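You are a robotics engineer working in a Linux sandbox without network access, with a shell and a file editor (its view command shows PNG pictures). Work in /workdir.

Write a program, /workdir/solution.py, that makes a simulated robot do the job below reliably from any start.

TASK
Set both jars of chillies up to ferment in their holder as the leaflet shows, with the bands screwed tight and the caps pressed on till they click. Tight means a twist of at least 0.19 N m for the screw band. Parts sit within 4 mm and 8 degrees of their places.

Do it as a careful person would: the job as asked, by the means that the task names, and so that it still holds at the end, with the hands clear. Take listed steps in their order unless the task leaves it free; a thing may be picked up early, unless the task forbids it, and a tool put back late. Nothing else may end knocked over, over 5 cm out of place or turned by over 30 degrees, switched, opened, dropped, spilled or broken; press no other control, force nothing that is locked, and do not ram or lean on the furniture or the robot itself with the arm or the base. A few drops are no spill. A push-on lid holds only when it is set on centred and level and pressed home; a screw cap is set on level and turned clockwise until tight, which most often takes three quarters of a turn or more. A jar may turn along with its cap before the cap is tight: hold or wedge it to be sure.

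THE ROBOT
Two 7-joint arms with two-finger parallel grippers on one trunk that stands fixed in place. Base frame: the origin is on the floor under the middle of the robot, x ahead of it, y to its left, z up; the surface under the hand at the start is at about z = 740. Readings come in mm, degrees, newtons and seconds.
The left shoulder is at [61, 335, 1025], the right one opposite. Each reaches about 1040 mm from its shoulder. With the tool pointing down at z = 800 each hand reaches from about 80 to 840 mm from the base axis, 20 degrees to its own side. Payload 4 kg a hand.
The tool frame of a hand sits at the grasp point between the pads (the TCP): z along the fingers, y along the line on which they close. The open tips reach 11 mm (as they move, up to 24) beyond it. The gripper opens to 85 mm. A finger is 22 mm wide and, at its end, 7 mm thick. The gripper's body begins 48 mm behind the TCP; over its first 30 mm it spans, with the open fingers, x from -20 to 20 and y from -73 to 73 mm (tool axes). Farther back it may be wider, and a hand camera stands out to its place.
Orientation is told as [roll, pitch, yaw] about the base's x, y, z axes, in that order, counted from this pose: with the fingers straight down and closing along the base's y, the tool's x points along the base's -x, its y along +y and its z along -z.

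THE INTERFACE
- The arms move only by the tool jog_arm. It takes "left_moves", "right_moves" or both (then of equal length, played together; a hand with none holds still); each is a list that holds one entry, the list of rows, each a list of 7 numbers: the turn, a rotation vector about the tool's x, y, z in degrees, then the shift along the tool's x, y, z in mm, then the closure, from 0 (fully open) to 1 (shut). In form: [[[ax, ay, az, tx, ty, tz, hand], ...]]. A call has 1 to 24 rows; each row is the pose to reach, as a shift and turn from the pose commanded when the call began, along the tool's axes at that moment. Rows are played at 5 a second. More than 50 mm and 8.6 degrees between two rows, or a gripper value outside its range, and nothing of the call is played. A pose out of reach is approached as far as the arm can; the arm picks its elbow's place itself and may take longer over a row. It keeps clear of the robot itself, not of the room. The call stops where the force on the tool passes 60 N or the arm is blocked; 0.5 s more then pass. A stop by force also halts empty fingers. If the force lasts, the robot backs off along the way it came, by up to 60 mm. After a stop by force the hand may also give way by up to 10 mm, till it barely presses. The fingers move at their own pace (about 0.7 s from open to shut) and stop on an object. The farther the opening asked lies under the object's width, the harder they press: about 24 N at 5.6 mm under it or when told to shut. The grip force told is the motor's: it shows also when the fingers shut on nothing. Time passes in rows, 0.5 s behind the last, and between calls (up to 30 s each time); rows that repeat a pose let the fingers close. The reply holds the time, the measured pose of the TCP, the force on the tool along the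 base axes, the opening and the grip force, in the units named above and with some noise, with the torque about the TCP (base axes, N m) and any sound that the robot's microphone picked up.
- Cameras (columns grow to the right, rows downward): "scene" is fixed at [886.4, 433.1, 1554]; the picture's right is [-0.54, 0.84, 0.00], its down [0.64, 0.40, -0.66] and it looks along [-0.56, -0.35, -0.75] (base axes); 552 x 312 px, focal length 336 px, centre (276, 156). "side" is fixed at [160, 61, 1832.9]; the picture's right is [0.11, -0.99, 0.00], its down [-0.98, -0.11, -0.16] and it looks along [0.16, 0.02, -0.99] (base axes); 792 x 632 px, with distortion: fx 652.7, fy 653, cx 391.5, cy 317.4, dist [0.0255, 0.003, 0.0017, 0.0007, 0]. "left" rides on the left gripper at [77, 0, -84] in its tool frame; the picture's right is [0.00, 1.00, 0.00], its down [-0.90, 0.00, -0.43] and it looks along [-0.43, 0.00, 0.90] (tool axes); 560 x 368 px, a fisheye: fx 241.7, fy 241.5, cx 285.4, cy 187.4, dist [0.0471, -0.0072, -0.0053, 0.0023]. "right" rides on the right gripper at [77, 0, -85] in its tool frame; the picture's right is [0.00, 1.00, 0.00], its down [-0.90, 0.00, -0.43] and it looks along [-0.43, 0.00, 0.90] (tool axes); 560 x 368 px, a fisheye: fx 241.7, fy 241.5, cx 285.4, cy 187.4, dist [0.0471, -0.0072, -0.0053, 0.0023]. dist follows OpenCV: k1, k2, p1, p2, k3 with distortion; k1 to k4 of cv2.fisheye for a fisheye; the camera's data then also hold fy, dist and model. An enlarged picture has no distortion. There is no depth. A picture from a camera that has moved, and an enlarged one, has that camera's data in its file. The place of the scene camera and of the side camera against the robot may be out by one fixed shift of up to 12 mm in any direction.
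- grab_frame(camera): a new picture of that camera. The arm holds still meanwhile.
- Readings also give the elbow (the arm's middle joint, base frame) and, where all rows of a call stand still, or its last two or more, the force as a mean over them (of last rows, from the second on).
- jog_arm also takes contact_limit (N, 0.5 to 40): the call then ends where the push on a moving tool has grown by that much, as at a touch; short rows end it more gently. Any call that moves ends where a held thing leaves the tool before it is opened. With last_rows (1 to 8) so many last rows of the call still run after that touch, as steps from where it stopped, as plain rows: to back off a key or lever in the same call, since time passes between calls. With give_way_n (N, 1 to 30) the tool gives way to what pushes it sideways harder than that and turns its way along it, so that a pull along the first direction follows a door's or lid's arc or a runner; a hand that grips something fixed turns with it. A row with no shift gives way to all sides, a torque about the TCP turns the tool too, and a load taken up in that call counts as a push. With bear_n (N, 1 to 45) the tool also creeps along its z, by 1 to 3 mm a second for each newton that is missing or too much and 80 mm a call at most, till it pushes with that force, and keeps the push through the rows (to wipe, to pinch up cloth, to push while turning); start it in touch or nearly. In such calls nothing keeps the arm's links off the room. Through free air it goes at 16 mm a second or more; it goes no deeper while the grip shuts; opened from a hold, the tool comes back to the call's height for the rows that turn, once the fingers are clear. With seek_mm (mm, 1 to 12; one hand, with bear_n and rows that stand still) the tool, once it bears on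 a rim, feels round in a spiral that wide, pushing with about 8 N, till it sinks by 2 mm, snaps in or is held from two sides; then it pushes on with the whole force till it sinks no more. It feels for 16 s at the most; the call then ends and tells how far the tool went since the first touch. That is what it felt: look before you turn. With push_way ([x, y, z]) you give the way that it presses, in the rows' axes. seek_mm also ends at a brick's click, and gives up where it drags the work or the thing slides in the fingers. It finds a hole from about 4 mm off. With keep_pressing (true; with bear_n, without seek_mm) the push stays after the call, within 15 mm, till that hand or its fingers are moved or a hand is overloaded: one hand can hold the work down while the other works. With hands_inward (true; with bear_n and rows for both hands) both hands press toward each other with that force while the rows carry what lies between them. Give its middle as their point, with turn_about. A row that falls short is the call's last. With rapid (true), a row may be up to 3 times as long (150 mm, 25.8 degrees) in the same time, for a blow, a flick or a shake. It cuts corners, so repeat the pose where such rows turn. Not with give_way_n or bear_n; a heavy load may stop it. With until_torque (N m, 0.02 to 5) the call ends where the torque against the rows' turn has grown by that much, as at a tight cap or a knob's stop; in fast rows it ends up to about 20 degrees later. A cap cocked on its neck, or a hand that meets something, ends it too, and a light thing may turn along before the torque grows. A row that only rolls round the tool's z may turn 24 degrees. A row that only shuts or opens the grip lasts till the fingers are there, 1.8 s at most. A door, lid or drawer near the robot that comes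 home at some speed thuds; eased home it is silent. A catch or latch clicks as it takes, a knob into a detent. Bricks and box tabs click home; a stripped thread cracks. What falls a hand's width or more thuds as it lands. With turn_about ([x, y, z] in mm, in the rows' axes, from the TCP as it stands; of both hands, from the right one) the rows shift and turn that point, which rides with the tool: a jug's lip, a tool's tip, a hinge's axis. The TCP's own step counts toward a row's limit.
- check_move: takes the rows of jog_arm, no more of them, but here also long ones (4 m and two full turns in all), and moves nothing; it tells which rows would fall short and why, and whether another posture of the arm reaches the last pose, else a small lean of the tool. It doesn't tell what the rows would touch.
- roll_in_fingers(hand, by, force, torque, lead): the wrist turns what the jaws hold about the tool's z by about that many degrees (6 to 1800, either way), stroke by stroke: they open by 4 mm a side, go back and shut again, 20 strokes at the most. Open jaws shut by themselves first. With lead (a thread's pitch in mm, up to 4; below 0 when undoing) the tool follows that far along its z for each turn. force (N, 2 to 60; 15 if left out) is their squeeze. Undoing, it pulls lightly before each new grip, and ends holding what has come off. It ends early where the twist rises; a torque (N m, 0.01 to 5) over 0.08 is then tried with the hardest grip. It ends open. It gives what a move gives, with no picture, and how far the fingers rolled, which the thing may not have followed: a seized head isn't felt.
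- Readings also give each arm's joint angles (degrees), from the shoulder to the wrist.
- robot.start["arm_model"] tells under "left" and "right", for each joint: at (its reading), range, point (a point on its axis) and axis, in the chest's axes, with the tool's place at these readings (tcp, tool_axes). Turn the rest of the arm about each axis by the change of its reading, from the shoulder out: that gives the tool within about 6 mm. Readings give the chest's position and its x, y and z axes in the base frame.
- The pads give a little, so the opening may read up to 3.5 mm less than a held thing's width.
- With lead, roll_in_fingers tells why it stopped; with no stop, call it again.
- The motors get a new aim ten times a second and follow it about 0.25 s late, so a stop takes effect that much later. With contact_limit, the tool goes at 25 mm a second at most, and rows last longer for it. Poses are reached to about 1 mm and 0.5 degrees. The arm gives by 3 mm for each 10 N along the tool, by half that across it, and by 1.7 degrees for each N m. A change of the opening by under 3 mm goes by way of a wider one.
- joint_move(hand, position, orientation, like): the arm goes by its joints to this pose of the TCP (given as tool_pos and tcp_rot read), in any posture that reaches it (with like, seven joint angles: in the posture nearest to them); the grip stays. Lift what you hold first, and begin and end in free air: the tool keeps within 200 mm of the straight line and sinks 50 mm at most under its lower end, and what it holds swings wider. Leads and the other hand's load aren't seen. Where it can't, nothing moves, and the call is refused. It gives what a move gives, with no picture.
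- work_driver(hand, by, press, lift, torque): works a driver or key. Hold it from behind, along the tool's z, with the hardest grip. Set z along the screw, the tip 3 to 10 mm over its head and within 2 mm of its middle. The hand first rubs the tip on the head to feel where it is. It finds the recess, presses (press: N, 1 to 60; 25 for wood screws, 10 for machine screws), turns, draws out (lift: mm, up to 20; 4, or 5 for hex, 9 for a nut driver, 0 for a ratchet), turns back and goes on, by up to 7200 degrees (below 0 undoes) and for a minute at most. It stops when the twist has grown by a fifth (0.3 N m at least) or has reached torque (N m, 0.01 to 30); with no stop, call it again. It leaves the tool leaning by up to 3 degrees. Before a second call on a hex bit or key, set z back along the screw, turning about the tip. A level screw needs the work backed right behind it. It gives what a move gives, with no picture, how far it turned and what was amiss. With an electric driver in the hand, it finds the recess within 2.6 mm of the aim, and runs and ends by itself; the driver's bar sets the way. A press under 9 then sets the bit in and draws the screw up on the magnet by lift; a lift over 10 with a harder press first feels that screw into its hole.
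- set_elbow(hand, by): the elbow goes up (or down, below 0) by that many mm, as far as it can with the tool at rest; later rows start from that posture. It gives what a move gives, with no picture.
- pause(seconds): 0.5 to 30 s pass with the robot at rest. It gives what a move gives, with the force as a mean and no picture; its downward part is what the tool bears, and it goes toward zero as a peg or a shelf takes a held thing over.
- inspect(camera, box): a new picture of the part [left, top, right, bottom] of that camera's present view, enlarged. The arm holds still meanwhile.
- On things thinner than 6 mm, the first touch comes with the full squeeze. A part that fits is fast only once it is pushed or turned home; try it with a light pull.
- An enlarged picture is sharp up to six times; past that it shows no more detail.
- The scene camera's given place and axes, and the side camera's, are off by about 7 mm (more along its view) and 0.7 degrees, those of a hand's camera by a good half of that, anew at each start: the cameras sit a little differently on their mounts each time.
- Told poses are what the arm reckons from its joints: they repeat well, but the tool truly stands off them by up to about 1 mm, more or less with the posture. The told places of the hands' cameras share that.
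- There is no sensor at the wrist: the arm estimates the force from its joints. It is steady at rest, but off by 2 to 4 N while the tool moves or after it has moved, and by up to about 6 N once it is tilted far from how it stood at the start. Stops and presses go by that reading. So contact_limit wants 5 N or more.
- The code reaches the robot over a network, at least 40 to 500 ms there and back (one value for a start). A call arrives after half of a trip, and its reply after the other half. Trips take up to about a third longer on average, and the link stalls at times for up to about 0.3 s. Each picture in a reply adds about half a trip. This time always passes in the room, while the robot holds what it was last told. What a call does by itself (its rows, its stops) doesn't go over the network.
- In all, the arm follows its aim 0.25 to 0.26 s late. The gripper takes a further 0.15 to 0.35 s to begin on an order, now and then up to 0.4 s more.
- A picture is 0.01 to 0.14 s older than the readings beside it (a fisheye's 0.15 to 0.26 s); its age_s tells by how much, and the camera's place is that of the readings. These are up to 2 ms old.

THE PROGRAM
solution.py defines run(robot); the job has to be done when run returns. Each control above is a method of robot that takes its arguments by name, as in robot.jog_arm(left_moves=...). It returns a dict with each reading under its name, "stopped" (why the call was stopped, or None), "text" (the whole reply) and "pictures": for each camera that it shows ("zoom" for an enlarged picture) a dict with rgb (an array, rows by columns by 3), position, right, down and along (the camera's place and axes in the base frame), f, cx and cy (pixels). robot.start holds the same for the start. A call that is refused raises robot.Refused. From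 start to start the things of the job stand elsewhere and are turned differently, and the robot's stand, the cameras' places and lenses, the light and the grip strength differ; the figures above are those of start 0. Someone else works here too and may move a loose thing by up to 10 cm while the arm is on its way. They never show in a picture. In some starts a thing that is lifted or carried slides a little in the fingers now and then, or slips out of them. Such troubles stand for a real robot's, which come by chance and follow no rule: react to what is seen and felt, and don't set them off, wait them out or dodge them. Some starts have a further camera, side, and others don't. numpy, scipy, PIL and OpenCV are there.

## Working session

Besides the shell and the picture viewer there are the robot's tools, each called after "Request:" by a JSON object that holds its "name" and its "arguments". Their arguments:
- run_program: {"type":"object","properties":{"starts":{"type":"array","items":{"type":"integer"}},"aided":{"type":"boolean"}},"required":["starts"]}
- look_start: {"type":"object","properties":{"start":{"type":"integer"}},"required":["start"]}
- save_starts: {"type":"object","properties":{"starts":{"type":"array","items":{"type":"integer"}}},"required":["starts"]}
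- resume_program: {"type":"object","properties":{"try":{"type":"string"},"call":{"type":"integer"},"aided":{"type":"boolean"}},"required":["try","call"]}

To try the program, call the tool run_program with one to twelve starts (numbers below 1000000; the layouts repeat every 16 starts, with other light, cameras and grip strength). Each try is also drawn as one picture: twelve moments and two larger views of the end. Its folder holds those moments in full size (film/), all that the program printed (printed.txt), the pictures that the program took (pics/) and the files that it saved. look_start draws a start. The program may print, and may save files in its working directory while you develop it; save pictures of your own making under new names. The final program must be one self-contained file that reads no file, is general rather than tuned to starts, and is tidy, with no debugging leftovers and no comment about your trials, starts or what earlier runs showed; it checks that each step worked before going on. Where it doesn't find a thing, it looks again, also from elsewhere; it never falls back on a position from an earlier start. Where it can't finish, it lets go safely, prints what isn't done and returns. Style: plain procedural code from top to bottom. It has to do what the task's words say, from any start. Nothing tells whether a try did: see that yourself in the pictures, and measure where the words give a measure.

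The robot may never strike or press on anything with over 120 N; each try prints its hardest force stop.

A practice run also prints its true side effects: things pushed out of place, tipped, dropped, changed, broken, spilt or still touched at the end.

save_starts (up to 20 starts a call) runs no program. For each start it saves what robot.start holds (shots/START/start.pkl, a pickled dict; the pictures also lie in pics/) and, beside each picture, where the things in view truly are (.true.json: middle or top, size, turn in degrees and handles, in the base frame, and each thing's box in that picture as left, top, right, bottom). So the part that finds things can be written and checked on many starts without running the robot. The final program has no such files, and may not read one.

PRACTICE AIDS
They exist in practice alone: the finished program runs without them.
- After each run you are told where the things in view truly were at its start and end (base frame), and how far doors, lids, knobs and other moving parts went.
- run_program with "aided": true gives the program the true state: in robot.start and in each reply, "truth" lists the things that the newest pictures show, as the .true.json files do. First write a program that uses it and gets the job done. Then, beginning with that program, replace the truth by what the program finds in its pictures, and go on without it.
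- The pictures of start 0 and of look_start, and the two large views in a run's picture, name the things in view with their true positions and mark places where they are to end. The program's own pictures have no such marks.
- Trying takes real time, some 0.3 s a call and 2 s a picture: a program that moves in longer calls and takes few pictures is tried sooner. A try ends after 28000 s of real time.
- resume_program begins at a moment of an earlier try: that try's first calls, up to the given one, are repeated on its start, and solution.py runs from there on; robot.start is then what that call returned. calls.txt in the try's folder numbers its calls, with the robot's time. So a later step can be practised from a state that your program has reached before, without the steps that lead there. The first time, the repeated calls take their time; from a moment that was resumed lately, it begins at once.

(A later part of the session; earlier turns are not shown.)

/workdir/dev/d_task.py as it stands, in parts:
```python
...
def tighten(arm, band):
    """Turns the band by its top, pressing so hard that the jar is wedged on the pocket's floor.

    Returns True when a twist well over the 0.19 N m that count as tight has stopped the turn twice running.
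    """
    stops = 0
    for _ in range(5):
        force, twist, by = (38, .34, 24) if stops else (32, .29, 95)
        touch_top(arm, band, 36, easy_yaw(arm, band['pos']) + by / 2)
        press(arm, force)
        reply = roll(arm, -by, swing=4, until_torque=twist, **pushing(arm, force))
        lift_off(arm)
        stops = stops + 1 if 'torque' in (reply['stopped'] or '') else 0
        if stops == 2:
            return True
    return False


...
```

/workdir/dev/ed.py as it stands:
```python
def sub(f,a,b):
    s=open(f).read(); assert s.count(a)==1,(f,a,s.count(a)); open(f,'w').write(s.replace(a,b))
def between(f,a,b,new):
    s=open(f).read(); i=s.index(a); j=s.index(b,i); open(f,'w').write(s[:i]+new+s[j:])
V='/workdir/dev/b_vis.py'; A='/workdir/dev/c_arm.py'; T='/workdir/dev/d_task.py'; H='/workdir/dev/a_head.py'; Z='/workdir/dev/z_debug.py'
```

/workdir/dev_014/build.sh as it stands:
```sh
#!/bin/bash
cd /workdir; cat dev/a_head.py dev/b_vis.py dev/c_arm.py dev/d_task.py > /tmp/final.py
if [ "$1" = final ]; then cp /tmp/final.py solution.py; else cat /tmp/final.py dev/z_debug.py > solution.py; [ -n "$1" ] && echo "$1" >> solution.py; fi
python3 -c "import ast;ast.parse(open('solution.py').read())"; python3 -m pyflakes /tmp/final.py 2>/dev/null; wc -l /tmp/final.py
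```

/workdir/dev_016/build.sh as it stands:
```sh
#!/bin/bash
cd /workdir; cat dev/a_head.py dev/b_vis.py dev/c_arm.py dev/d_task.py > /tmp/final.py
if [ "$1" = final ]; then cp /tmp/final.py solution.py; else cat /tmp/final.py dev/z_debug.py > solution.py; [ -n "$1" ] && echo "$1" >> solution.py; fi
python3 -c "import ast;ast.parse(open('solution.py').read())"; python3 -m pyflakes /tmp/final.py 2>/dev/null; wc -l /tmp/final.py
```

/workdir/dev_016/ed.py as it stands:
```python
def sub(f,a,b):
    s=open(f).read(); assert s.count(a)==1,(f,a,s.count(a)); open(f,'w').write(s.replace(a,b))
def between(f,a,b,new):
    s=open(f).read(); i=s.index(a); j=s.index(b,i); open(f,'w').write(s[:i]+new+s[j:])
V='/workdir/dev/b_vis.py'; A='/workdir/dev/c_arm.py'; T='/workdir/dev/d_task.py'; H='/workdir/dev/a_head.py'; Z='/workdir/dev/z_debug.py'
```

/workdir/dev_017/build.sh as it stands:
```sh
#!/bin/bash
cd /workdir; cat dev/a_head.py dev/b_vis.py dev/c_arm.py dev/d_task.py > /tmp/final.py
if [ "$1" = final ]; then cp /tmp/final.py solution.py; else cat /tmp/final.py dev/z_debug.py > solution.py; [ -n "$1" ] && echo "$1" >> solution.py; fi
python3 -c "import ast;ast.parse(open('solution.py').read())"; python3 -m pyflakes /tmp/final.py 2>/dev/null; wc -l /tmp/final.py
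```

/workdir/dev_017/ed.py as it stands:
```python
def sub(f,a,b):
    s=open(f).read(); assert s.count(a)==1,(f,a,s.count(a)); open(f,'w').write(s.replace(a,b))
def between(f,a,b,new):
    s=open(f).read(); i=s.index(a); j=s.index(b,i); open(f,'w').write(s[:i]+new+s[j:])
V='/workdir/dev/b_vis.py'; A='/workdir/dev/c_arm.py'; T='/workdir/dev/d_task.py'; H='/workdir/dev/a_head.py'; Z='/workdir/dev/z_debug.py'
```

```bash
cd /workdir && python3 - <<'E'
exec(open('/workdir/dev/ed.py').read())
sub(T,"(38, .34, 24) if stops else (32, .29, 95)","(38, .38, 24) if stops else (32, .3, 95)")
E
dev/build.sh
```

```text
1478 /tmp/final.py
```

Request:
{"name": "run_program", "arguments": {"starts": [128,129,130,131,133,135,136,137,138,139,140,141], "aided": true}}

```text
start 128: the program ran to its end; ended at 710 s after 446 calls; force stops 0; side effects: none; picture: runs/022_start128/film.png
truly, at the start (base frame, mm): red chilli jar middle [574.0, 419.0, 800.0], turned -80.0 degrees; pickling weight middle [516.0, 245.0, 763.0], turned -114.0 degrees; grommet lid middle [392.0, 280.0, 762.0], turned 71.0 degrees; airlock cup middle [296.0, 355.0, 783.0], turned 150.0 degrees; airlock bell middle [302.0, -46.0, 768.0], turned 36.0 degrees; green chilli jar middle [547.0, -173.0, 800.0], turned -94.0 degrees; pickling weight middle [242.0, -85.0, 758.0], turned -125.0 degrees; grommet lid middle [302.0, -276.0, 762.0], turned -58.0 degrees; airlock cup middle [291.0, 38.0, 783.0], turned 103.0 degrees; airlock bell middle [238.0, -144.0, 750.0], turned 89.0 degrees; screw band middle [292.0, 249.0, 758.0], turned -12.0 degrees; airlock cap middle [275.0, 174.0, 756.0], turned 75.0 degrees; screw band middle [341.0, -168.0, 758.0], turned 38.0 degrees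; airlock cap middle [564.0, -264.0, 756.0], turned -38.0 degrees; jar holder middle [470.0, 60.0, 765.0], turned -90.0 degrees; blue prep board middle [420.0, 60.0, 753.0], turned -90.0 degrees
truly, at the end (base frame, mm): red chilli jar middle [469.0, 116.0, 812.0], turned 155.0 degrees; pickling weight middle [469.0, 115.0, 845.0], turned -154.0 degrees; grommet lid middle [470.0, 116.0, 868.0], turned 30.0 degrees; airlock cup middle [469.0, 115.0, 898.0], turned 165.0 degrees; airlock bell middle [471.0, 114.0, 910.0], turned 30.0 degrees; green chilli jar middle [469.0, 5.0, 812.0], turned -20.0 degrees; pickling weight middle [469.0, 5.0, 845.0], turned -132.0 degrees; grommet lid middle [470.0, 5.0, 868.0], turned -165.0 degrees; airlock cup middle [469.0, 6.0, 898.0], turned 58.0 degrees; airlock bell middle [471.0, 7.0, 910.0], turned 177.0 degrees; screw band middle [469.0, 116.0, 860.0], turned 53.0 degrees; airlock cap middle [469.0, 115.0, 928.0], turned 15.0 degrees; screw band middle [469.0, 5.0, 860.0], turned -76.0 degrees; airlock cap middle [469.0, 6.0, 928.0], turned -39.0 degrees; yellow drumette middle [570.0, -449.0, 759.0], turned -2.0 degrees; red drumette middle [570.0, -512.0, 758.0], turned 176.0 degrees
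[446] Both jars are set up.

start 129: the program ran to its end; ended at 4198 s after 1588 calls; force stops 0; side effects: none; picture: runs/022_start129/film.png
truly, at the start (base frame, mm): red chilli jar middle [363.0, 358.0, 800.0], turned -66.0 degrees; pickling weight middle [544.0, 380.0, 763.0], turned 59.0 degrees; grommet lid middle [413.0, 102.0, 762.0], turned 111.0 degrees; airlock cup middle [342.0, 201.0, 783.0], turned -3.0 degrees; airlock bell middle [581.0, 147.0, 768.0], turned -137.0 degrees; green chilli jar middle [469.0, -282.0, 800.0], turned 54.0 degrees; pickling weight middle [575.0, -325.0, 763.0], turned -177.0 degrees; grommet lid middle [288.0, -282.0, 754.0], turned 114.0 degrees; airlock cup middle [285.0, -68.0, 773.0], turned -34.0 degrees; airlock bell middle [544.0, -122.0, 768.0], turned -109.0 degrees; screw band middle [507.0, 287.0, 758.0], turned 104.0 degrees; airlock cap middle [305.0, 139.0, 754.0], turned -61.0 degrees; screw band middle [648.0, -308.0, 754.0], turned -79.0 degrees; airlock cap middle [395.0, -198.0, 756.0], turned -56.0 degrees; jar holder middle [520.0, 10.0, 765.0], turned -90.0 degrees; blue prep board middle [470.0, 10.0, 753.0], turned -90.0 degrees
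truly, at the end (base frame, mm): red chilli jar middle [394.0, 292.0, 800.0], turned -165.0 degrees; pickling weight middle [545.0, 385.0, 763.0], turned 59.0 degrees; grommet lid middle [414.0, 107.0, 762.0], turned 111.0 degrees; airlock cup middle [343.0, 206.0, 783.0], turned -3.0 degrees; airlock bell middle [582.0, 152.0, 768.0], turned -137.0 degrees; green chilli jar middle [512.0, -218.0, 800.0], turned 75.0 degrees; pickling weight middle [576.0, -320.0, 763.0], turned -177.0 degrees; grommet lid middle [285.0, -281.0, 752.0], turned 118.0 degrees; airlock cup middle [285.0, -68.0, 773.0], turned -34.0 degrees; airlock bell middle [545.0, -117.0, 768.0], turned -109.0 degrees; screw band middle [508.0, 292.0, 758.0], turned 104.0 degrees; airlock cap middle [295.0, 143.0, 752.0], turned -53.0 degrees; screw band middle [654.0, -305.0, 754.0], turned -81.0 degrees; airlock cap middle [396.0, -193.0, 756.0], turned -56.0 degrees; yellow drumette middle [620.0, -499.0, 759.0], turned -2.0 degrees; brown drumette middle [620.0, -438.0, 758.0], turned -176.0 degrees
[83] green jar: the green jar slipped out of the fingers
[148] green jar: the green jar does not go into its place
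[213] green jar: the green jar does not go into its place
[278] green jar: the green jar does not go into its place
[343] green jar: the green jar does not go into its place
[408] green jar: the green jar does not go into its place
[473] green jar: the green jar does not go into its place
[538] green jar: the green jar does not go into its place
[603] green jar: the green jar does not go into its place
[668] green jar: the green jar does not go into its place
[733] green jar: the green jar does not go into its place
[798] green jar: the green jar does not go into its place
[864] red jar: the red jar does not go into its place
[929] red jar: the red jar does not go into its place
[994] red jar: the red jar does not go into its place
[1059] red jar: the red jar does not go into its place
[1124] red jar: the red jar does not go into its place
[1189] red jar: the red jar does not go into its place
[1254] red jar: the red jar does not go into its place
[1319] red jar: the red jar does not go into its place
[1385] red jar: the red jar does not go into its place
[1450] red jar: the red jar does not go into its place
[1515] red jar: the red jar does not go into its place
[1580] red jar: the red jar does not go into its place
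[1588] Not done: red jar: the jar and all after it are not in place; green jar: the jar and all after it are not in place

start 130: the program ran to its end; ended at 710 s after 417 calls; force stops 0; side effects: none; picture: runs/022_start130/film.png
truly, at the start (base frame, mm): red chilli jar middle [568.0, 323.0, 800.0], turned 72.0 degrees; pickling weight middle [544.0, 448.0, 761.0], turned -103.0 degrees; grommet lid middle [424.0, 229.0, 762.0], turned -43.0 degrees; airlock cup middle [432.0, 16.0, 783.0], turned -47.0 degrees; airlock bell middle [422.0, 112.0, 768.0], turned 36.0 degrees; green chilli jar middle [512.0, -258.0, 800.0], turned -10.0 degrees; pickling weight middle [595.0, -296.0, 763.0], turned -60.0 degrees; grommet lid middle [302.0, -152.0, 759.0], turned 15.0 degrees; airlock cup middle [377.0, -124.0, 783.0], turned -144.0 degrees; airlock bell middle [342.0, 155.0, 768.0], turned -18.0 degrees; screw band middle [298.0, 61.0, 755.0], turned -15.0 degrees; airlock cap middle [287.0, 323.0, 746.0], turned -46.0 degrees; screw band middle [472.0, -108.0, 758.0], turned -141.0 degrees; airlock cap middle [290.0, -232.0, 746.0], turned -127.0 degrees; jar holder middle [520.0, 60.0, 765.0], turned -90.0 degrees; blue prep board middle [470.0, 60.0, 753.0], turned -90.0 degrees
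truly, at the end (base frame, mm): red chilli jar middle [519.0, 115.0, 812.0], turned -32.0 degrees; pickling weight middle [520.0, 115.0, 845.0], turned 22.0 degrees; grommet lid middle [519.0, 115.0, 868.0], turned -132.0 degrees; airlock cup middle [519.0, 116.0, 898.0], turned -2.0 degrees; airlock bell middle [520.0, 6.0, 910.0], turned 78.0 degrees; green chilli jar middle [520.0, 5.0, 812.0], turned 66.0 degrees; pickling weight middle [519.0, 6.0, 845.0], turned -71.0 degrees; grommet lid middle [519.0, 6.0, 868.0], turned 153.0 degrees; airlock cup middle [519.0, 5.0, 898.0], turned 170.0 degrees; airlock bell middle [520.0, 116.0, 910.0], turned -16.0 degrees; screw band middle [519.0, 115.0, 860.0], turned 115.0 degrees; airlock cap middle [519.0, 116.0, 928.0], turned 148.0 degrees; screw band middle [520.0, 5.0, 860.0], turned -113.0 degrees; airlock cap middle [519.0, 5.0, 928.0], turned 109.0 degrees; yellow drumette middle [620.0, -449.0, 759.0], turned -2.0 degrees; red drumette middle [620.0, -512.0, 758.0], turned 176.0 degrees
[417] Both jars are set up.

start 131: the program ran to its end; ended at 809 s after 446 calls; force stops 0; side effects: none; picture: runs/022_start131/film.png
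truly, at the start (base frame, mm): red chilli jar middle [657.0, 445.0, 795.0], turned 171.0 degrees; pickling weight middle [603.0, 349.0, 763.0], turned -76.0 degrees; grommet lid middle [472.0, 525.0, 762.0], turned 118.0 degrees; airlock cup middle [439.0, 447.0, 783.0], turned 167.0 degrees; airlock bell middle [290.0, 208.0, 758.0], turned 63.0 degrees; green chilli jar middle [592.0, -24.0, 800.0], turned -105.0 degrees; pickling weight middle [530.0, -228.0, 760.0], turned 43.0 degrees; grommet lid middle [373.0, -63.0, 762.0], turned 156.0 degrees; airlock cup middle [548.0, 318.0, 783.0], turned -170.0 degrees; airlock bell middle [529.0, -25.0, 768.0], turned 80.0 degrees; screw band middle [421.0, 357.0, 758.0], turned -16.0 degrees; airlock cap middle [355.0, 442.0, 756.0], turned 38.0 degrees; screw band middle [397.0, -203.0, 758.0], turned -23.0 degrees; airlock cap middle [638.0, -147.0, 753.0], turned -111.0 degrees; jar holder middle [520.0, 160.0, 765.0], turned -90.0 degrees; blue prep board middle [470.0, 160.0, 753.0], turned -90.0 degrees
truly, at the end (base frame, mm): red chilli jar middle [521.0, 215.0, 812.0], turned 160.0 degrees; pickling weight middle [522.0, 213.0, 845.0], turned 68.0 degrees; grommet lid middle [521.0, 215.0, 868.0], turned 106.0 degrees; airlock cup middle [520.0, 215.0, 898.0], turned 165.0 degrees; airlock bell middle [519.0, 215.0, 910.0], turned 165.0 degrees; green chilli jar middle [520.0, 106.0, 812.0], turned -18.0 degrees; pickling weight middle [520.0, 106.0, 845.0], turned 133.0 degrees; grommet lid middle [520.0, 106.0, 868.0], turned 153.0 degrees; airlock cup middle [521.0, 105.0, 898.0], turned -125.0 degrees; airlock bell middle [521.0, 105.0, 910.0], turned 18.0 degrees; screw band middle [521.0,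 215.0, 860.0], turned 94.0 degrees; airlock cap middle [520.0, 215.0, 928.0], turned 39.0 degrees; screw band middle [520.0, 106.0, 860.0], turned 125.0 degrees; airlock cap middle [521.0, 105.0, 928.0], turned -55.0 degrees; red drumette middle [620.0, -412.0, 758.0], turned 176.0 degrees; yellow drumette middle [620.0, -349.0, 759.0], turned -2.0 degrees
[140] red jar: the fingers met something beside the weight
[446] Both jars are set up.

start 133: the program ran to its end; ended at 610 s after 407 calls; force stops 0; side effects: none; picture: runs/022_start133/film.png
truly, at the start (base frame, mm): red chilli jar middle [642.0, 344.0, 800.0], turned -26.0 degrees; pickling weight middle [675.0, 457.0, 763.0], turned 107.0 degrees; grommet lid middle [361.0, 144.0, 762.0], turned -95.0 degrees; airlock cup middle [475.0, 265.0, 783.0], turned -99.0 degrees; airlock bell middle [669.0, 164.0, 768.0], turned 19.0 degrees; green chilli jar middle [634.0, -40.0, 800.0], turned 144.0 degrees; pickling weight middle [630.0, -159.0, 763.0], turned 165.0 degrees; grommet lid middle [537.0, 6.0, 762.0], turned 17.0 degrees; airlock cup middle [349.0, 287.0, 773.0], turned -154.0 degrees; airlock bell middle [345.0, 213.0, 758.0], turned 62.0 degrees; screw band middle [405.0, 398.0, 758.0], turned 124.0 degrees; airlock cap middle [489.0, 363.0, 756.0], turned 28.0 degrees; screw band middle [420.0, -73.0, 758.0], turned 164.0 degrees; airlock cap middle [421.0, -192.0, 756.0], turned -127.0 degrees; blue prep board middle [520.0, 160.0, 753.0], turned -90.0 degrees; jar holder middle [570.0, 160.0, 765.0], turned -90.0 degrees
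truly, at the end (base frame, mm): red chilli jar middle [570.0, 215.0, 812.0], turned -46.0 degrees; pickling weight middle [571.0, 215.0, 845.0], turned 80.0 degrees; grommet lid middle [571.0, 214.0, 868.0], turned -120.0 degrees; airlock cup middle [570.0, 104.0, 898.0], turned -100.0 degrees; airlock bell middle [571.0, 105.0, 910.0], turned -33.0 degrees; green chilli jar middle [570.0, 105.0, 812.0], turned 42.0 degrees; pickling weight middle [570.0, 104.0, 845.0], turned -115.0 degrees; grommet lid middle [570.0, 105.0, 868.0], turned -11.0 degrees; airlock cup middle [570.0, 215.0, 898.0], turned -154.0 degrees; airlock bell middle [571.0, 215.0, 910.0], turned 58.0 degrees; screw band middle [570.0, 215.0, 860.0], turned -113.0 degrees; airlock cap middle [570.0, 215.0, 928.0], turned 43.0 degrees; screw band middle [570.0, 105.0, 860.0], turned -47.0 degrees; airlock cap middle [570.0, 104.0, 928.0], turned -128.0 degrees; red drumette middle [670.0, -412.0, 758.0], turned 176.0 degrees; yellow drumette middle [670.0, -349.0, 759.0], turned -2.0 degrees
[407] Both jars are set up.

start 135: the program ran to its end; ended at 664 s after 422 calls; force stops 0; side effects: none; picture: runs/022_start135/film.png
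truly, at the start (base frame, mm): red chilli jar middle [286.0, 260.0, 795.0], turned 72.0 degrees; pickling weight middle [386.0, 132.0, 763.0], turned 163.0 degrees; grommet lid middle [523.0, 336.0, 762.0], turned 1.0 degrees; airlock cup middle [616.0, 45.0, 783.0], turned -19.0 degrees; airlock bell middle [328.0, -148.0, 768.0], turned -27.0 degrees; green chilli jar middle [546.0, -395.0, 800.0], turned -146.0 degrees; pickling weight middle [429.0, -74.0, 763.0], turned -9.0 degrees; grommet lid middle [574.0, -282.0, 762.0], turned 162.0 degrees; airlock cup middle [313.0, 69.0, 783.0], turned -57.0 degrees; airlock bell middle [312.0, -272.0, 768.0], turned 12.0 degrees; screw band middle [560.0, 243.0, 758.0], turned 116.0 degrees; airlock cap middle [419.0, 287.0, 756.0], turned -154.0 degrees; screw band middle [391.0, -260.0, 758.0], turned -78.0 degrees; airlock cap middle [318.0, -335.0, 756.0], turned -70.0 degrees; jar holder middle [520.0, -40.0, 765.0], turned -90.0 degrees; blue prep board middle [470.0, -40.0, 753.0], turned -90.0 degrees
truly, at the end (base frame, mm): red chilli jar middle [520.0, 14.0, 812.0], turned -86.0 degrees; pickling weight middle [520.0, 15.0, 845.0], turned -55.0 degrees; grommet lid middle [520.0, 15.0, 868.0], turned -6.0 degrees; airlock cup middle [519.0, -95.0, 898.0], turned 86.0 degrees; airlock bell middle [520.0, 15.0, 910.0], turned -30.0 degrees; green chilli jar middle [520.0, -96.0, 812.0], turned -64.0 degrees; pickling weight middle [519.0, -95.0, 845.0], turned 43.0 degrees; grommet lid middle [519.0, -95.0, 868.0], turned 148.0 degrees; airlock cup middle [520.0, 15.0, 898.0], turned -57.0 degrees; airlock bell middle [516.0, -96.0, 910.0], turned -127.0 degrees; screw band middle [520.0, 14.0, 860.0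], turned -105.0 degrees; airlock cap middle [520.0, 15.0, 928.0], turned -155.0 degrees; screw band middle [520.0, -96.0, 860.0], turned 59.0 degrees; airlock cap middle [519.0, -95.0, 928.0], turned 35.0 degrees; yellow drumette middle [620.0, -549.0, 759.0], turned -2.0 degrees; brown drumette middle [620.0, -488.0, 758.0], turned -176.0 degrees
[422] Both jars are set up.

start 136: the program ran to its end; ended at 539 s after 349 calls; force stops 0; side effects: none; picture: runs/022_start136/film.png
truly, at the start (base frame, mm): red chilli jar middle [405.0, 380.0, 800.0], turned -125.0 degrees; pickling weight middle [303.0, 355.0, 763.0], turned 158.0 degrees; grommet lid middle [413.0, 262.0, 762.0], turned 146.0 degrees; airlock cup middle [317.0, -235.0, 783.0], turned -154.0 degrees; airlock bell middle [346.0, 184.0, 768.0], turned -143.0 degrees; green chilli jar middle [328.0, -328.0, 800.0], turned -108.0 degrees; pickling weight middle [563.0, -337.0, 763.0], turned 79.0 degrees; grommet lid middle [466.0, -160.0, 762.0], turned 100.0 degrees; airlock cup middle [268.0, 265.0, 783.0], turned 164.0 degrees; airlock bell middle [564.0, 81.0, 768.0], turned -65.0 degrees; screw band middle [552.0, 209.0, 758.0], turned -11.0 degrees; airlock cap middle [375.0, 59.0, 756.0], turned 148.0 degrees; screw band middle [389.0, -186.0, 758.0], turned 170.0 degrees; airlock cap middle [256.0, -119.0, 755.0], turned 62.0 degrees; jar holder middle [470.0, 10.0, 765.0], turned -90.0 degrees; blue prep board middle [420.0, 10.0, 753.0], turned -90.0 degrees
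truly, at the end (base frame, mm): red chilli jar middle [471.0, 65.0, 812.0], turned 118.0 degrees; pickling weight middle [470.0, 65.0, 845.0], turned 159.0 degrees; grommet lid middle [358.0, 91.0, 765.0], turned 147.0 degrees; airlock cup middle [469.0, -45.0, 898.0], turned 161.0 degrees; airlock bell middle [346.0, 184.0, 768.0], turned -143.0 degrees; green chilli jar middle [469.0, -45.0, 812.0], turned -25.0 degrees; pickling weight middle [470.0, -44.0, 845.0], turned 71.0 degrees; grommet lid middle [469.0, -45.0, 868.0], turned 103.0 degrees; airlock cup middle [268.0, 265.0, 783.0], turned 164.0 degrees; airlock bell middle [470.0, -45.0, 910.0], turned 56.0 degrees; screw band middle [552.0, 209.0, 758.0], turned -11.0 degrees; airlock cap middle [372.0, 52.0, 756.0], turned 149.0 degrees; screw band middle [469.0, -45.0, 860.0], turned -140.0 degrees; airlock cap middle [469.0, -45.0, 928.0], turned -59.0 degrees; yellow drumette middle [570.0, -499.0, 759.0], turned -2.0 degrees; brown drumette middle [570.0, -438.0, 758.0], turned -176.0 degrees
[105] red jar: the red jar slipped out of the fingers
[194] red jar: the lid is not where it was
[349] Not done: red jar: the lid and all after it are not in place

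start 137: the program ran to its end; ended at 788 s after 407 calls; force stops 0; side effects: none; picture: runs/022_start137/film.png
truly, at the start (base frame, mm): red chilli jar middle [367.0, 346.0, 800.0], turned 167.0 degrees; pickling weight middle [574.0, 382.0, 763.0], turned 82.0 degrees; grommet lid middle [288.0, 190.0, 754.0], turned 174.0 degrees; airlock cup middle [420.0, -203.0, 783.0], turned -31.0 degrees; airlock bell middle [292.0, -30.0, 758.0], turned -30.0 degrees; green chilli jar middle [558.0, -100.0, 800.0], turned -25.0 degrees; pickling weight middle [332.0, -183.0, 763.0], turned -58.0 degrees; grommet lid middle [424.0, 69.0, 762.0], turned 178.0 degrees; airlock cup middle [320.0, 261.0, 783.0], turned 19.0 degrees; airlock bell middle [281.0, 132.0, 758.0], turned -88.0 degrees; screw band middle [501.0, 388.0, 758.0], turned 94.0 degrees; airlock cap middle [462.0, 265.0, 756.0], turned -115.0 degrees; screw band middle [570.0, -230.0, 758.0], turned -53.0 degrees; airlock cap middle [347.0, -67.0, 756.0], turned 41.0 degrees; jar holder middle [520.0, 60.0, 765.0], turned -90.0 degrees; blue prep board middle [470.0, 60.0, 753.0], turned -90.0 degrees
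truly, at the end (base frame, mm): red chilli jar middle [519.0, 115.0, 812.0], turned 66.0 degrees; pickling weight middle [519.0, 115.0, 845.0], turned 69.0 degrees; grommet lid middle [519.0, 115.0, 868.0], turned 178.0 degrees; airlock cup middle [519.0, 5.0, 898.0], turned -76.0 degrees; airlock bell middle [520.0, 4.0, 910.0], turned -33.0 degrees; green chilli jar middle [520.0, 5.0, 812.0], turned 47.0 degrees; pickling weight middle [520.0, 4.0, 845.0], turned -74.0 degrees; grommet lid middle [520.0, 5.0, 868.0], turned 86.0 degrees; airlock cup middle [519.0, 115.0, 898.0], turned 34.0 degrees; airlock bell middle [519.0, 115.0, 910.0], turned -86.0 degrees; screw band middle [519.0, 115.0, 860.0], turned -130.0 degrees; airlock cap middle [519.0, 115.0, 928.0], turned -115.0 degrees; screw band middle [520.0, 5.0, 860.0], turned 77.0 degrees; airlock cap middle [519.0, 5.0, 928.0], turned 42.0 degrees; yellow drumette middle [620.0, -449.0, 759.0], turned -2.0 degrees; red drumette middle [620.0, -512.0, 758.0], turned 176.0 degrees
[407] Both jars are set up.

start 138: the program ran to its end; ended at 950 s after 460 calls; force stops 0; side effects: none; picture: runs/022_start138/film.png
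truly, at the start (base frame, mm): red chilli jar middle [580.0, 232.0, 800.0], turned -23.0 degrees; pickling weight middle [663.0, 298.0, 753.0], turned 152.0 degrees; grommet lid middle [419.0, 376.0, 762.0], turned 166.0 degrees; airlock cup middle [303.0, -220.0, 773.0], turned 73.0 degrees; airlock bell middle [490.0, 415.0, 750.0], turned -178.0 degrees; green chilli jar middle [474.0, -368.0, 800.0], turned -18.0 degrees; pickling weight middle [610.0, 62.0, 763.0], turned -42.0 degrees; grommet lid middle [412.0, 26.0, 762.0], turned -95.0 degrees; airlock cup middle [281.0, -143.0, 773.0], turned -180.0 degrees; airlock bell middle [438.0, -211.0, 768.0], turned -171.0 degrees; screw band middle [474.0, 238.0, 758.0], turned -132.0 degrees; airlock cap middle [333.0, 345.0, 756.0], turned 103.0 degrees; screw band middle [381.0, -306.0, 758.0], turned -140.0 degrees; airlock cap middle [299.0, -85.0, 753.0], turned 115.0 degrees; jar holder middle [520.0, 10.0, 765.0], turned -90.0 degrees; blue prep board middle [470.0, 10.0, 753.0], turned -90.0 degrees
truly, at the end (base frame, mm): red chilli jar middle [519.0, 64.0, 812.0], turned 56.0 degrees; pickling weight middle [518.0, 63.0, 845.0], turned 138.0 degrees; grommet lid middle [518.0, 64.0, 868.0], turned 155.0 degrees; airlock cup middle [517.0, -47.0, 898.0], turned 28.0 degrees; airlock bell middle [517.0, 63.0, 910.0], turned -71.0 degrees; green chilli jar middle [516.0, -46.0, 812.0], turned -113.0 degrees; pickling weight middle [516.0, -46.0, 845.0], turned -48.0 degrees; grommet lid middle [516.0, -46.0, 868.0], turned 105.0 degrees; airlock cup middle [518.0, 64.0, 898.0], turned -141.0 degrees; airlock bell middle [517.0, -47.0, 910.0], turned -166.0 degrees; screw band middle [519.0,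 64.0, 860.0], turned -29.0 degrees; airlock cap middle [518.0, 64.0, 928.0], turned -166.0 degrees; screw band middle [516.0, -46.0, 860.0], turned -1.0 degrees; airlock cap middle [517.0, -47.0, 928.0], turned 113.0 degrees; yellow drumette middle [620.0, -499.0, 759.0], turned -2.0 degrees; brown drumette middle [620.0, -438.0, 758.0], turned -176.0 degrees
[216] red jar: the fingers did not close on the band
[222] red jar: the band is not where it was
[460] Both jars are set up.

start 139: the program ran to its end; ended at 780 s after 440 calls; force stops 0; side effects: none; picture: runs/022_start139/film.png
truly, at the start (base frame, mm): red chilli jar middle [641.0, 248.0, 800.0], turned -136.0 degrees; pickling weight middle [714.0, 334.0, 753.0], turned -62.0 degrees; grommet lid middle [398.0, 368.0, 762.0], turned -63.0 degrees; airlock cup middle [380.0, 113.0, 783.0], turned 47.0 degrees; airlock bell middle [598.0, 424.0, 768.0], turned 156.0 degrees; green chilli jar middle [594.0, -100.0, 800.0], turned 61.0 degrees; pickling weight middle [595.0, -182.0, 763.0], turned -15.0 degrees; grommet lid middle [466.0, 145.0, 762.0], turned -166.0 degrees; airlock cup middle [393.0, 222.0, 783.0], turned -123.0 degrees; airlock bell middle [337.0, -26.0, 750.0], turned 92.0 degrees; screw band middle [540.0, 270.0, 758.0], turned -170.0 degrees; airlock cap middle [528.0, 398.0, 756.0], turned -128.0 degrees; screw band middle [505.0, -280.0, 758.0], turned -69.0 degrees; airlock cap middle [512.0, -205.0, 756.0], turned 7.0 degrees; brown drumette middle [670.0, -388.0, 758.0], turned -176.0 degrees; jar holder middle [570.0, 60.0, 765.0], turned -90.0 degrees
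truly, at the end (base frame, mm): red chilli jar middle [569.0, 115.0, 812.0], turned -51.0 degrees; pickling weight middle [569.0, 114.0, 845.0], turned -142.0 degrees; grommet lid middle [569.0, 115.0, 868.0], turned -68.0 degrees; airlock cup middle [569.0, 4.0, 898.0], turned 17.0 degrees; airlock bell middle [570.0, 116.0, 910.0], turned 156.0 degrees; green chilli jar middle [569.0, 4.0, 812.0], turned -53.0 degrees; pickling weight middle [569.0, 5.0, 845.0], turned -36.0 degrees; grommet lid middle [569.0, 4.0, 868.0], turned 140.0 degrees; airlock cup middle [569.0, 116.0, 898.0], turned -107.0 degrees; airlock bell middle [571.0, 3.0, 910.0], turned -76.0 degrees; screw band middle [569.0, 115.0, 860.0], turned -27.0 degrees; airlock cap middle [569.0, 116.0, 928.0], turned -23.0 degrees; screw band middle [569.0, 4.0, 860.0], turned 83.0 degrees; airlock cap middle [569.0, 4.0, 928.0], turned 7.0 degrees; yellow drumette middle [670.0, -449.0, 759.0], turned -2.0 degrees; red drumette middle [670.0, -512.0, 758.0], turned 176.0 degrees
[440] Both jars are set up.

start 140: the program ran to its end; ended at 1193 s after 568 calls; force stops 0; side effects: none; picture: runs/022_start140/film.png
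truly, at the start (base frame, mm): red chilli jar middle [595.0, 183.0, 800.0], turned 74.0 degrees; pickling weight middle [571.0, 398.0, 761.0], turned -56.0 degrees; grommet lid middle [431.0, 257.0, 762.0], turned -68.0 degrees; airlock cup middle [372.0, 111.0, 783.0], turned 64.0 degrees; airlock bell middle [364.0, 329.0, 768.0], turned -70.0 degrees; green chilli jar middle [532.0, -163.0, 800.0], turned -136.0 degrees; pickling weight middle [662.0, -352.0, 763.0], turned 61.0 degrees; grommet lid middle [344.0, -134.0, 757.0], turned -135.0 degrees; airlock cup middle [486.0, 15.0, 766.0], turned -95.0 degrees; airlock bell middle [494.0, -341.0, 768.0], turned -170.0 degrees; screw band middle [511.0, 219.0, 758.0], turned 105.0 degrees; airlock cap middle [653.0, 372.0, 756.0], turned 152.0 degrees; screw band middle [563.0, -354.0, 758.0], turned 72.0 degrees; airlock cap middle [374.0, -246.0, 756.0], turned 149.0 degrees; brown drumette middle [670.0, -438.0, 758.0], turned -176.0 degrees; yellow drumette middle [670.0, -499.0, 759.0], turned -2.0 degrees
truly, at the end (base frame, mm): red chilli jar middle [571.0, 66.0, 812.0], turned -150.0 degrees; pickling weight middle [572.0, 67.0, 845.0], turned -1.0 degrees; grommet lid middle [571.0, 67.0, 868.0], turned 19.0 degrees; airlock cup middle [571.0, 67.0, 898.0], turned 139.0 degrees; airlock bell middle [571.0, 67.0, 910.0], turned -73.0 degrees; green chilli jar middle [570.0, -45.0, 812.0], turned -54.0 degrees; pickling weight middle [570.0, -45.0, 845.0], turned 50.0 degrees; grommet lid middle [569.0, -45.0, 868.0], turned -144.0 degrees; airlock cup middle [569.0, -45.0, 898.0], turned -41.0 degrees; airlock bell middle [569.0, -45.0, 910.0], turned 77.0 degrees; screw band middle [571.0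, 66.0, 860.0], turned 112.0 degrees; airlock cap middle [571.0, 67.0, 928.0], turned 152.0 degrees; screw band middle [570.0, -45.0, 860.0], turned -147.0 degrees; airlock cap middle [569.0, -45.0, 928.0], turned 149.0 degrees; yellow drumette middle [670.0, -499.0, 759.0], turned -2.0 degrees; brown drumette middle [670.0, -438.0, 758.0], turned -176.0 degrees
[568] Not done: red jar: the band may not be tight

start 141: the program ran to its end; ended at 763 s after 432 calls; force stops 0; side effects: none; picture: runs/022_start141/film.png
truly, at the start (base frame, mm): red chilli jar middle [532.0, 532.0, 800.0], turned -148.0 degrees; pickling weight middle [615.0, 308.0, 763.0], turned -173.0 degrees; grommet lid middle [650.0, 433.0, 757.0], turned 61.0 degrees; airlock cup middle [400.0, 141.0, 783.0], turned 31.0 degrees; airlock bell middle [608.0, 181.0, 768.0], turned 173.0 degrees; green chilli jar middle [367.0, -175.0, 800.0], turned 74.0 degrees; pickling weight middle [663.0, -100.0, 753.0], turned 77.0 degrees; grommet lid middle [440.0, -10.0, 762.0], turned 95.0 degrees; airlock cup middle [360.0, -54.0, 783.0], turned 131.0 degrees; airlock bell middle [533.0, -193.0, 768.0], turned -118.0 degrees; screw band middle [398.0, 446.0, 758.0], turned 116.0 degrees; airlock cap middle [312.0, 302.0, 756.0], turned -78.0 degrees; screw band middle [296.0, 130.0, 755.0], turned -159.0 degrees; airlock cap middle [319.0, 48.0, 756.0], turned -153.0 degrees; blue prep board middle [470.0, 160.0, 753.0], turned -90.0 degrees; jar holder middle [520.0, 160.0, 765.0], turned -90.0 degrees
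truly, at the end (base frame, mm): red chilli jar middle [520.0, 214.0, 812.0], turned -156.0 degrees; pickling weight middle [521.0, 215.0, 845.0], turned 28.0 degrees; grommet lid middle [520.0, 214.0, 868.0], turned -35.0 degrees; airlock cup middle [520.0, 214.0, 898.0], turned 46.0 degrees; airlock bell middle [520.0, 214.0, 910.0], turned -20.0 degrees; green chilli jar middle [519.0, 104.0, 812.0], turned 153.0 degrees; pickling weight middle [519.0, 105.0, 845.0], turned 172.0 degrees; grommet lid middle [519.0, 105.0, 868.0], turned 84.0 degrees; airlock cup middle [519.0, 105.0, 898.0], turned 161.0 degrees; airlock bell middle [519.0, 105.0, 910.0], turned -123.0 degrees; screw band middle [520.0, 214.0, 860.0], turned -165.0 degrees; airlock cap middle [520.0, 214.0, 928.0], turned 9.0 degrees; screw band middle [519.0, 104.0, 860.0], turned -24.0 degrees; airlock cap middle [519.0, 105.0, 928.0], turned -153.0 degrees; red drumette middle [620.0, -412.0, 758.0], turned 176.0 degrees; yellow drumette middle [620.0, -349.0, 759.0], turned -2.0 degrees
[432] Both jars are set up.
```

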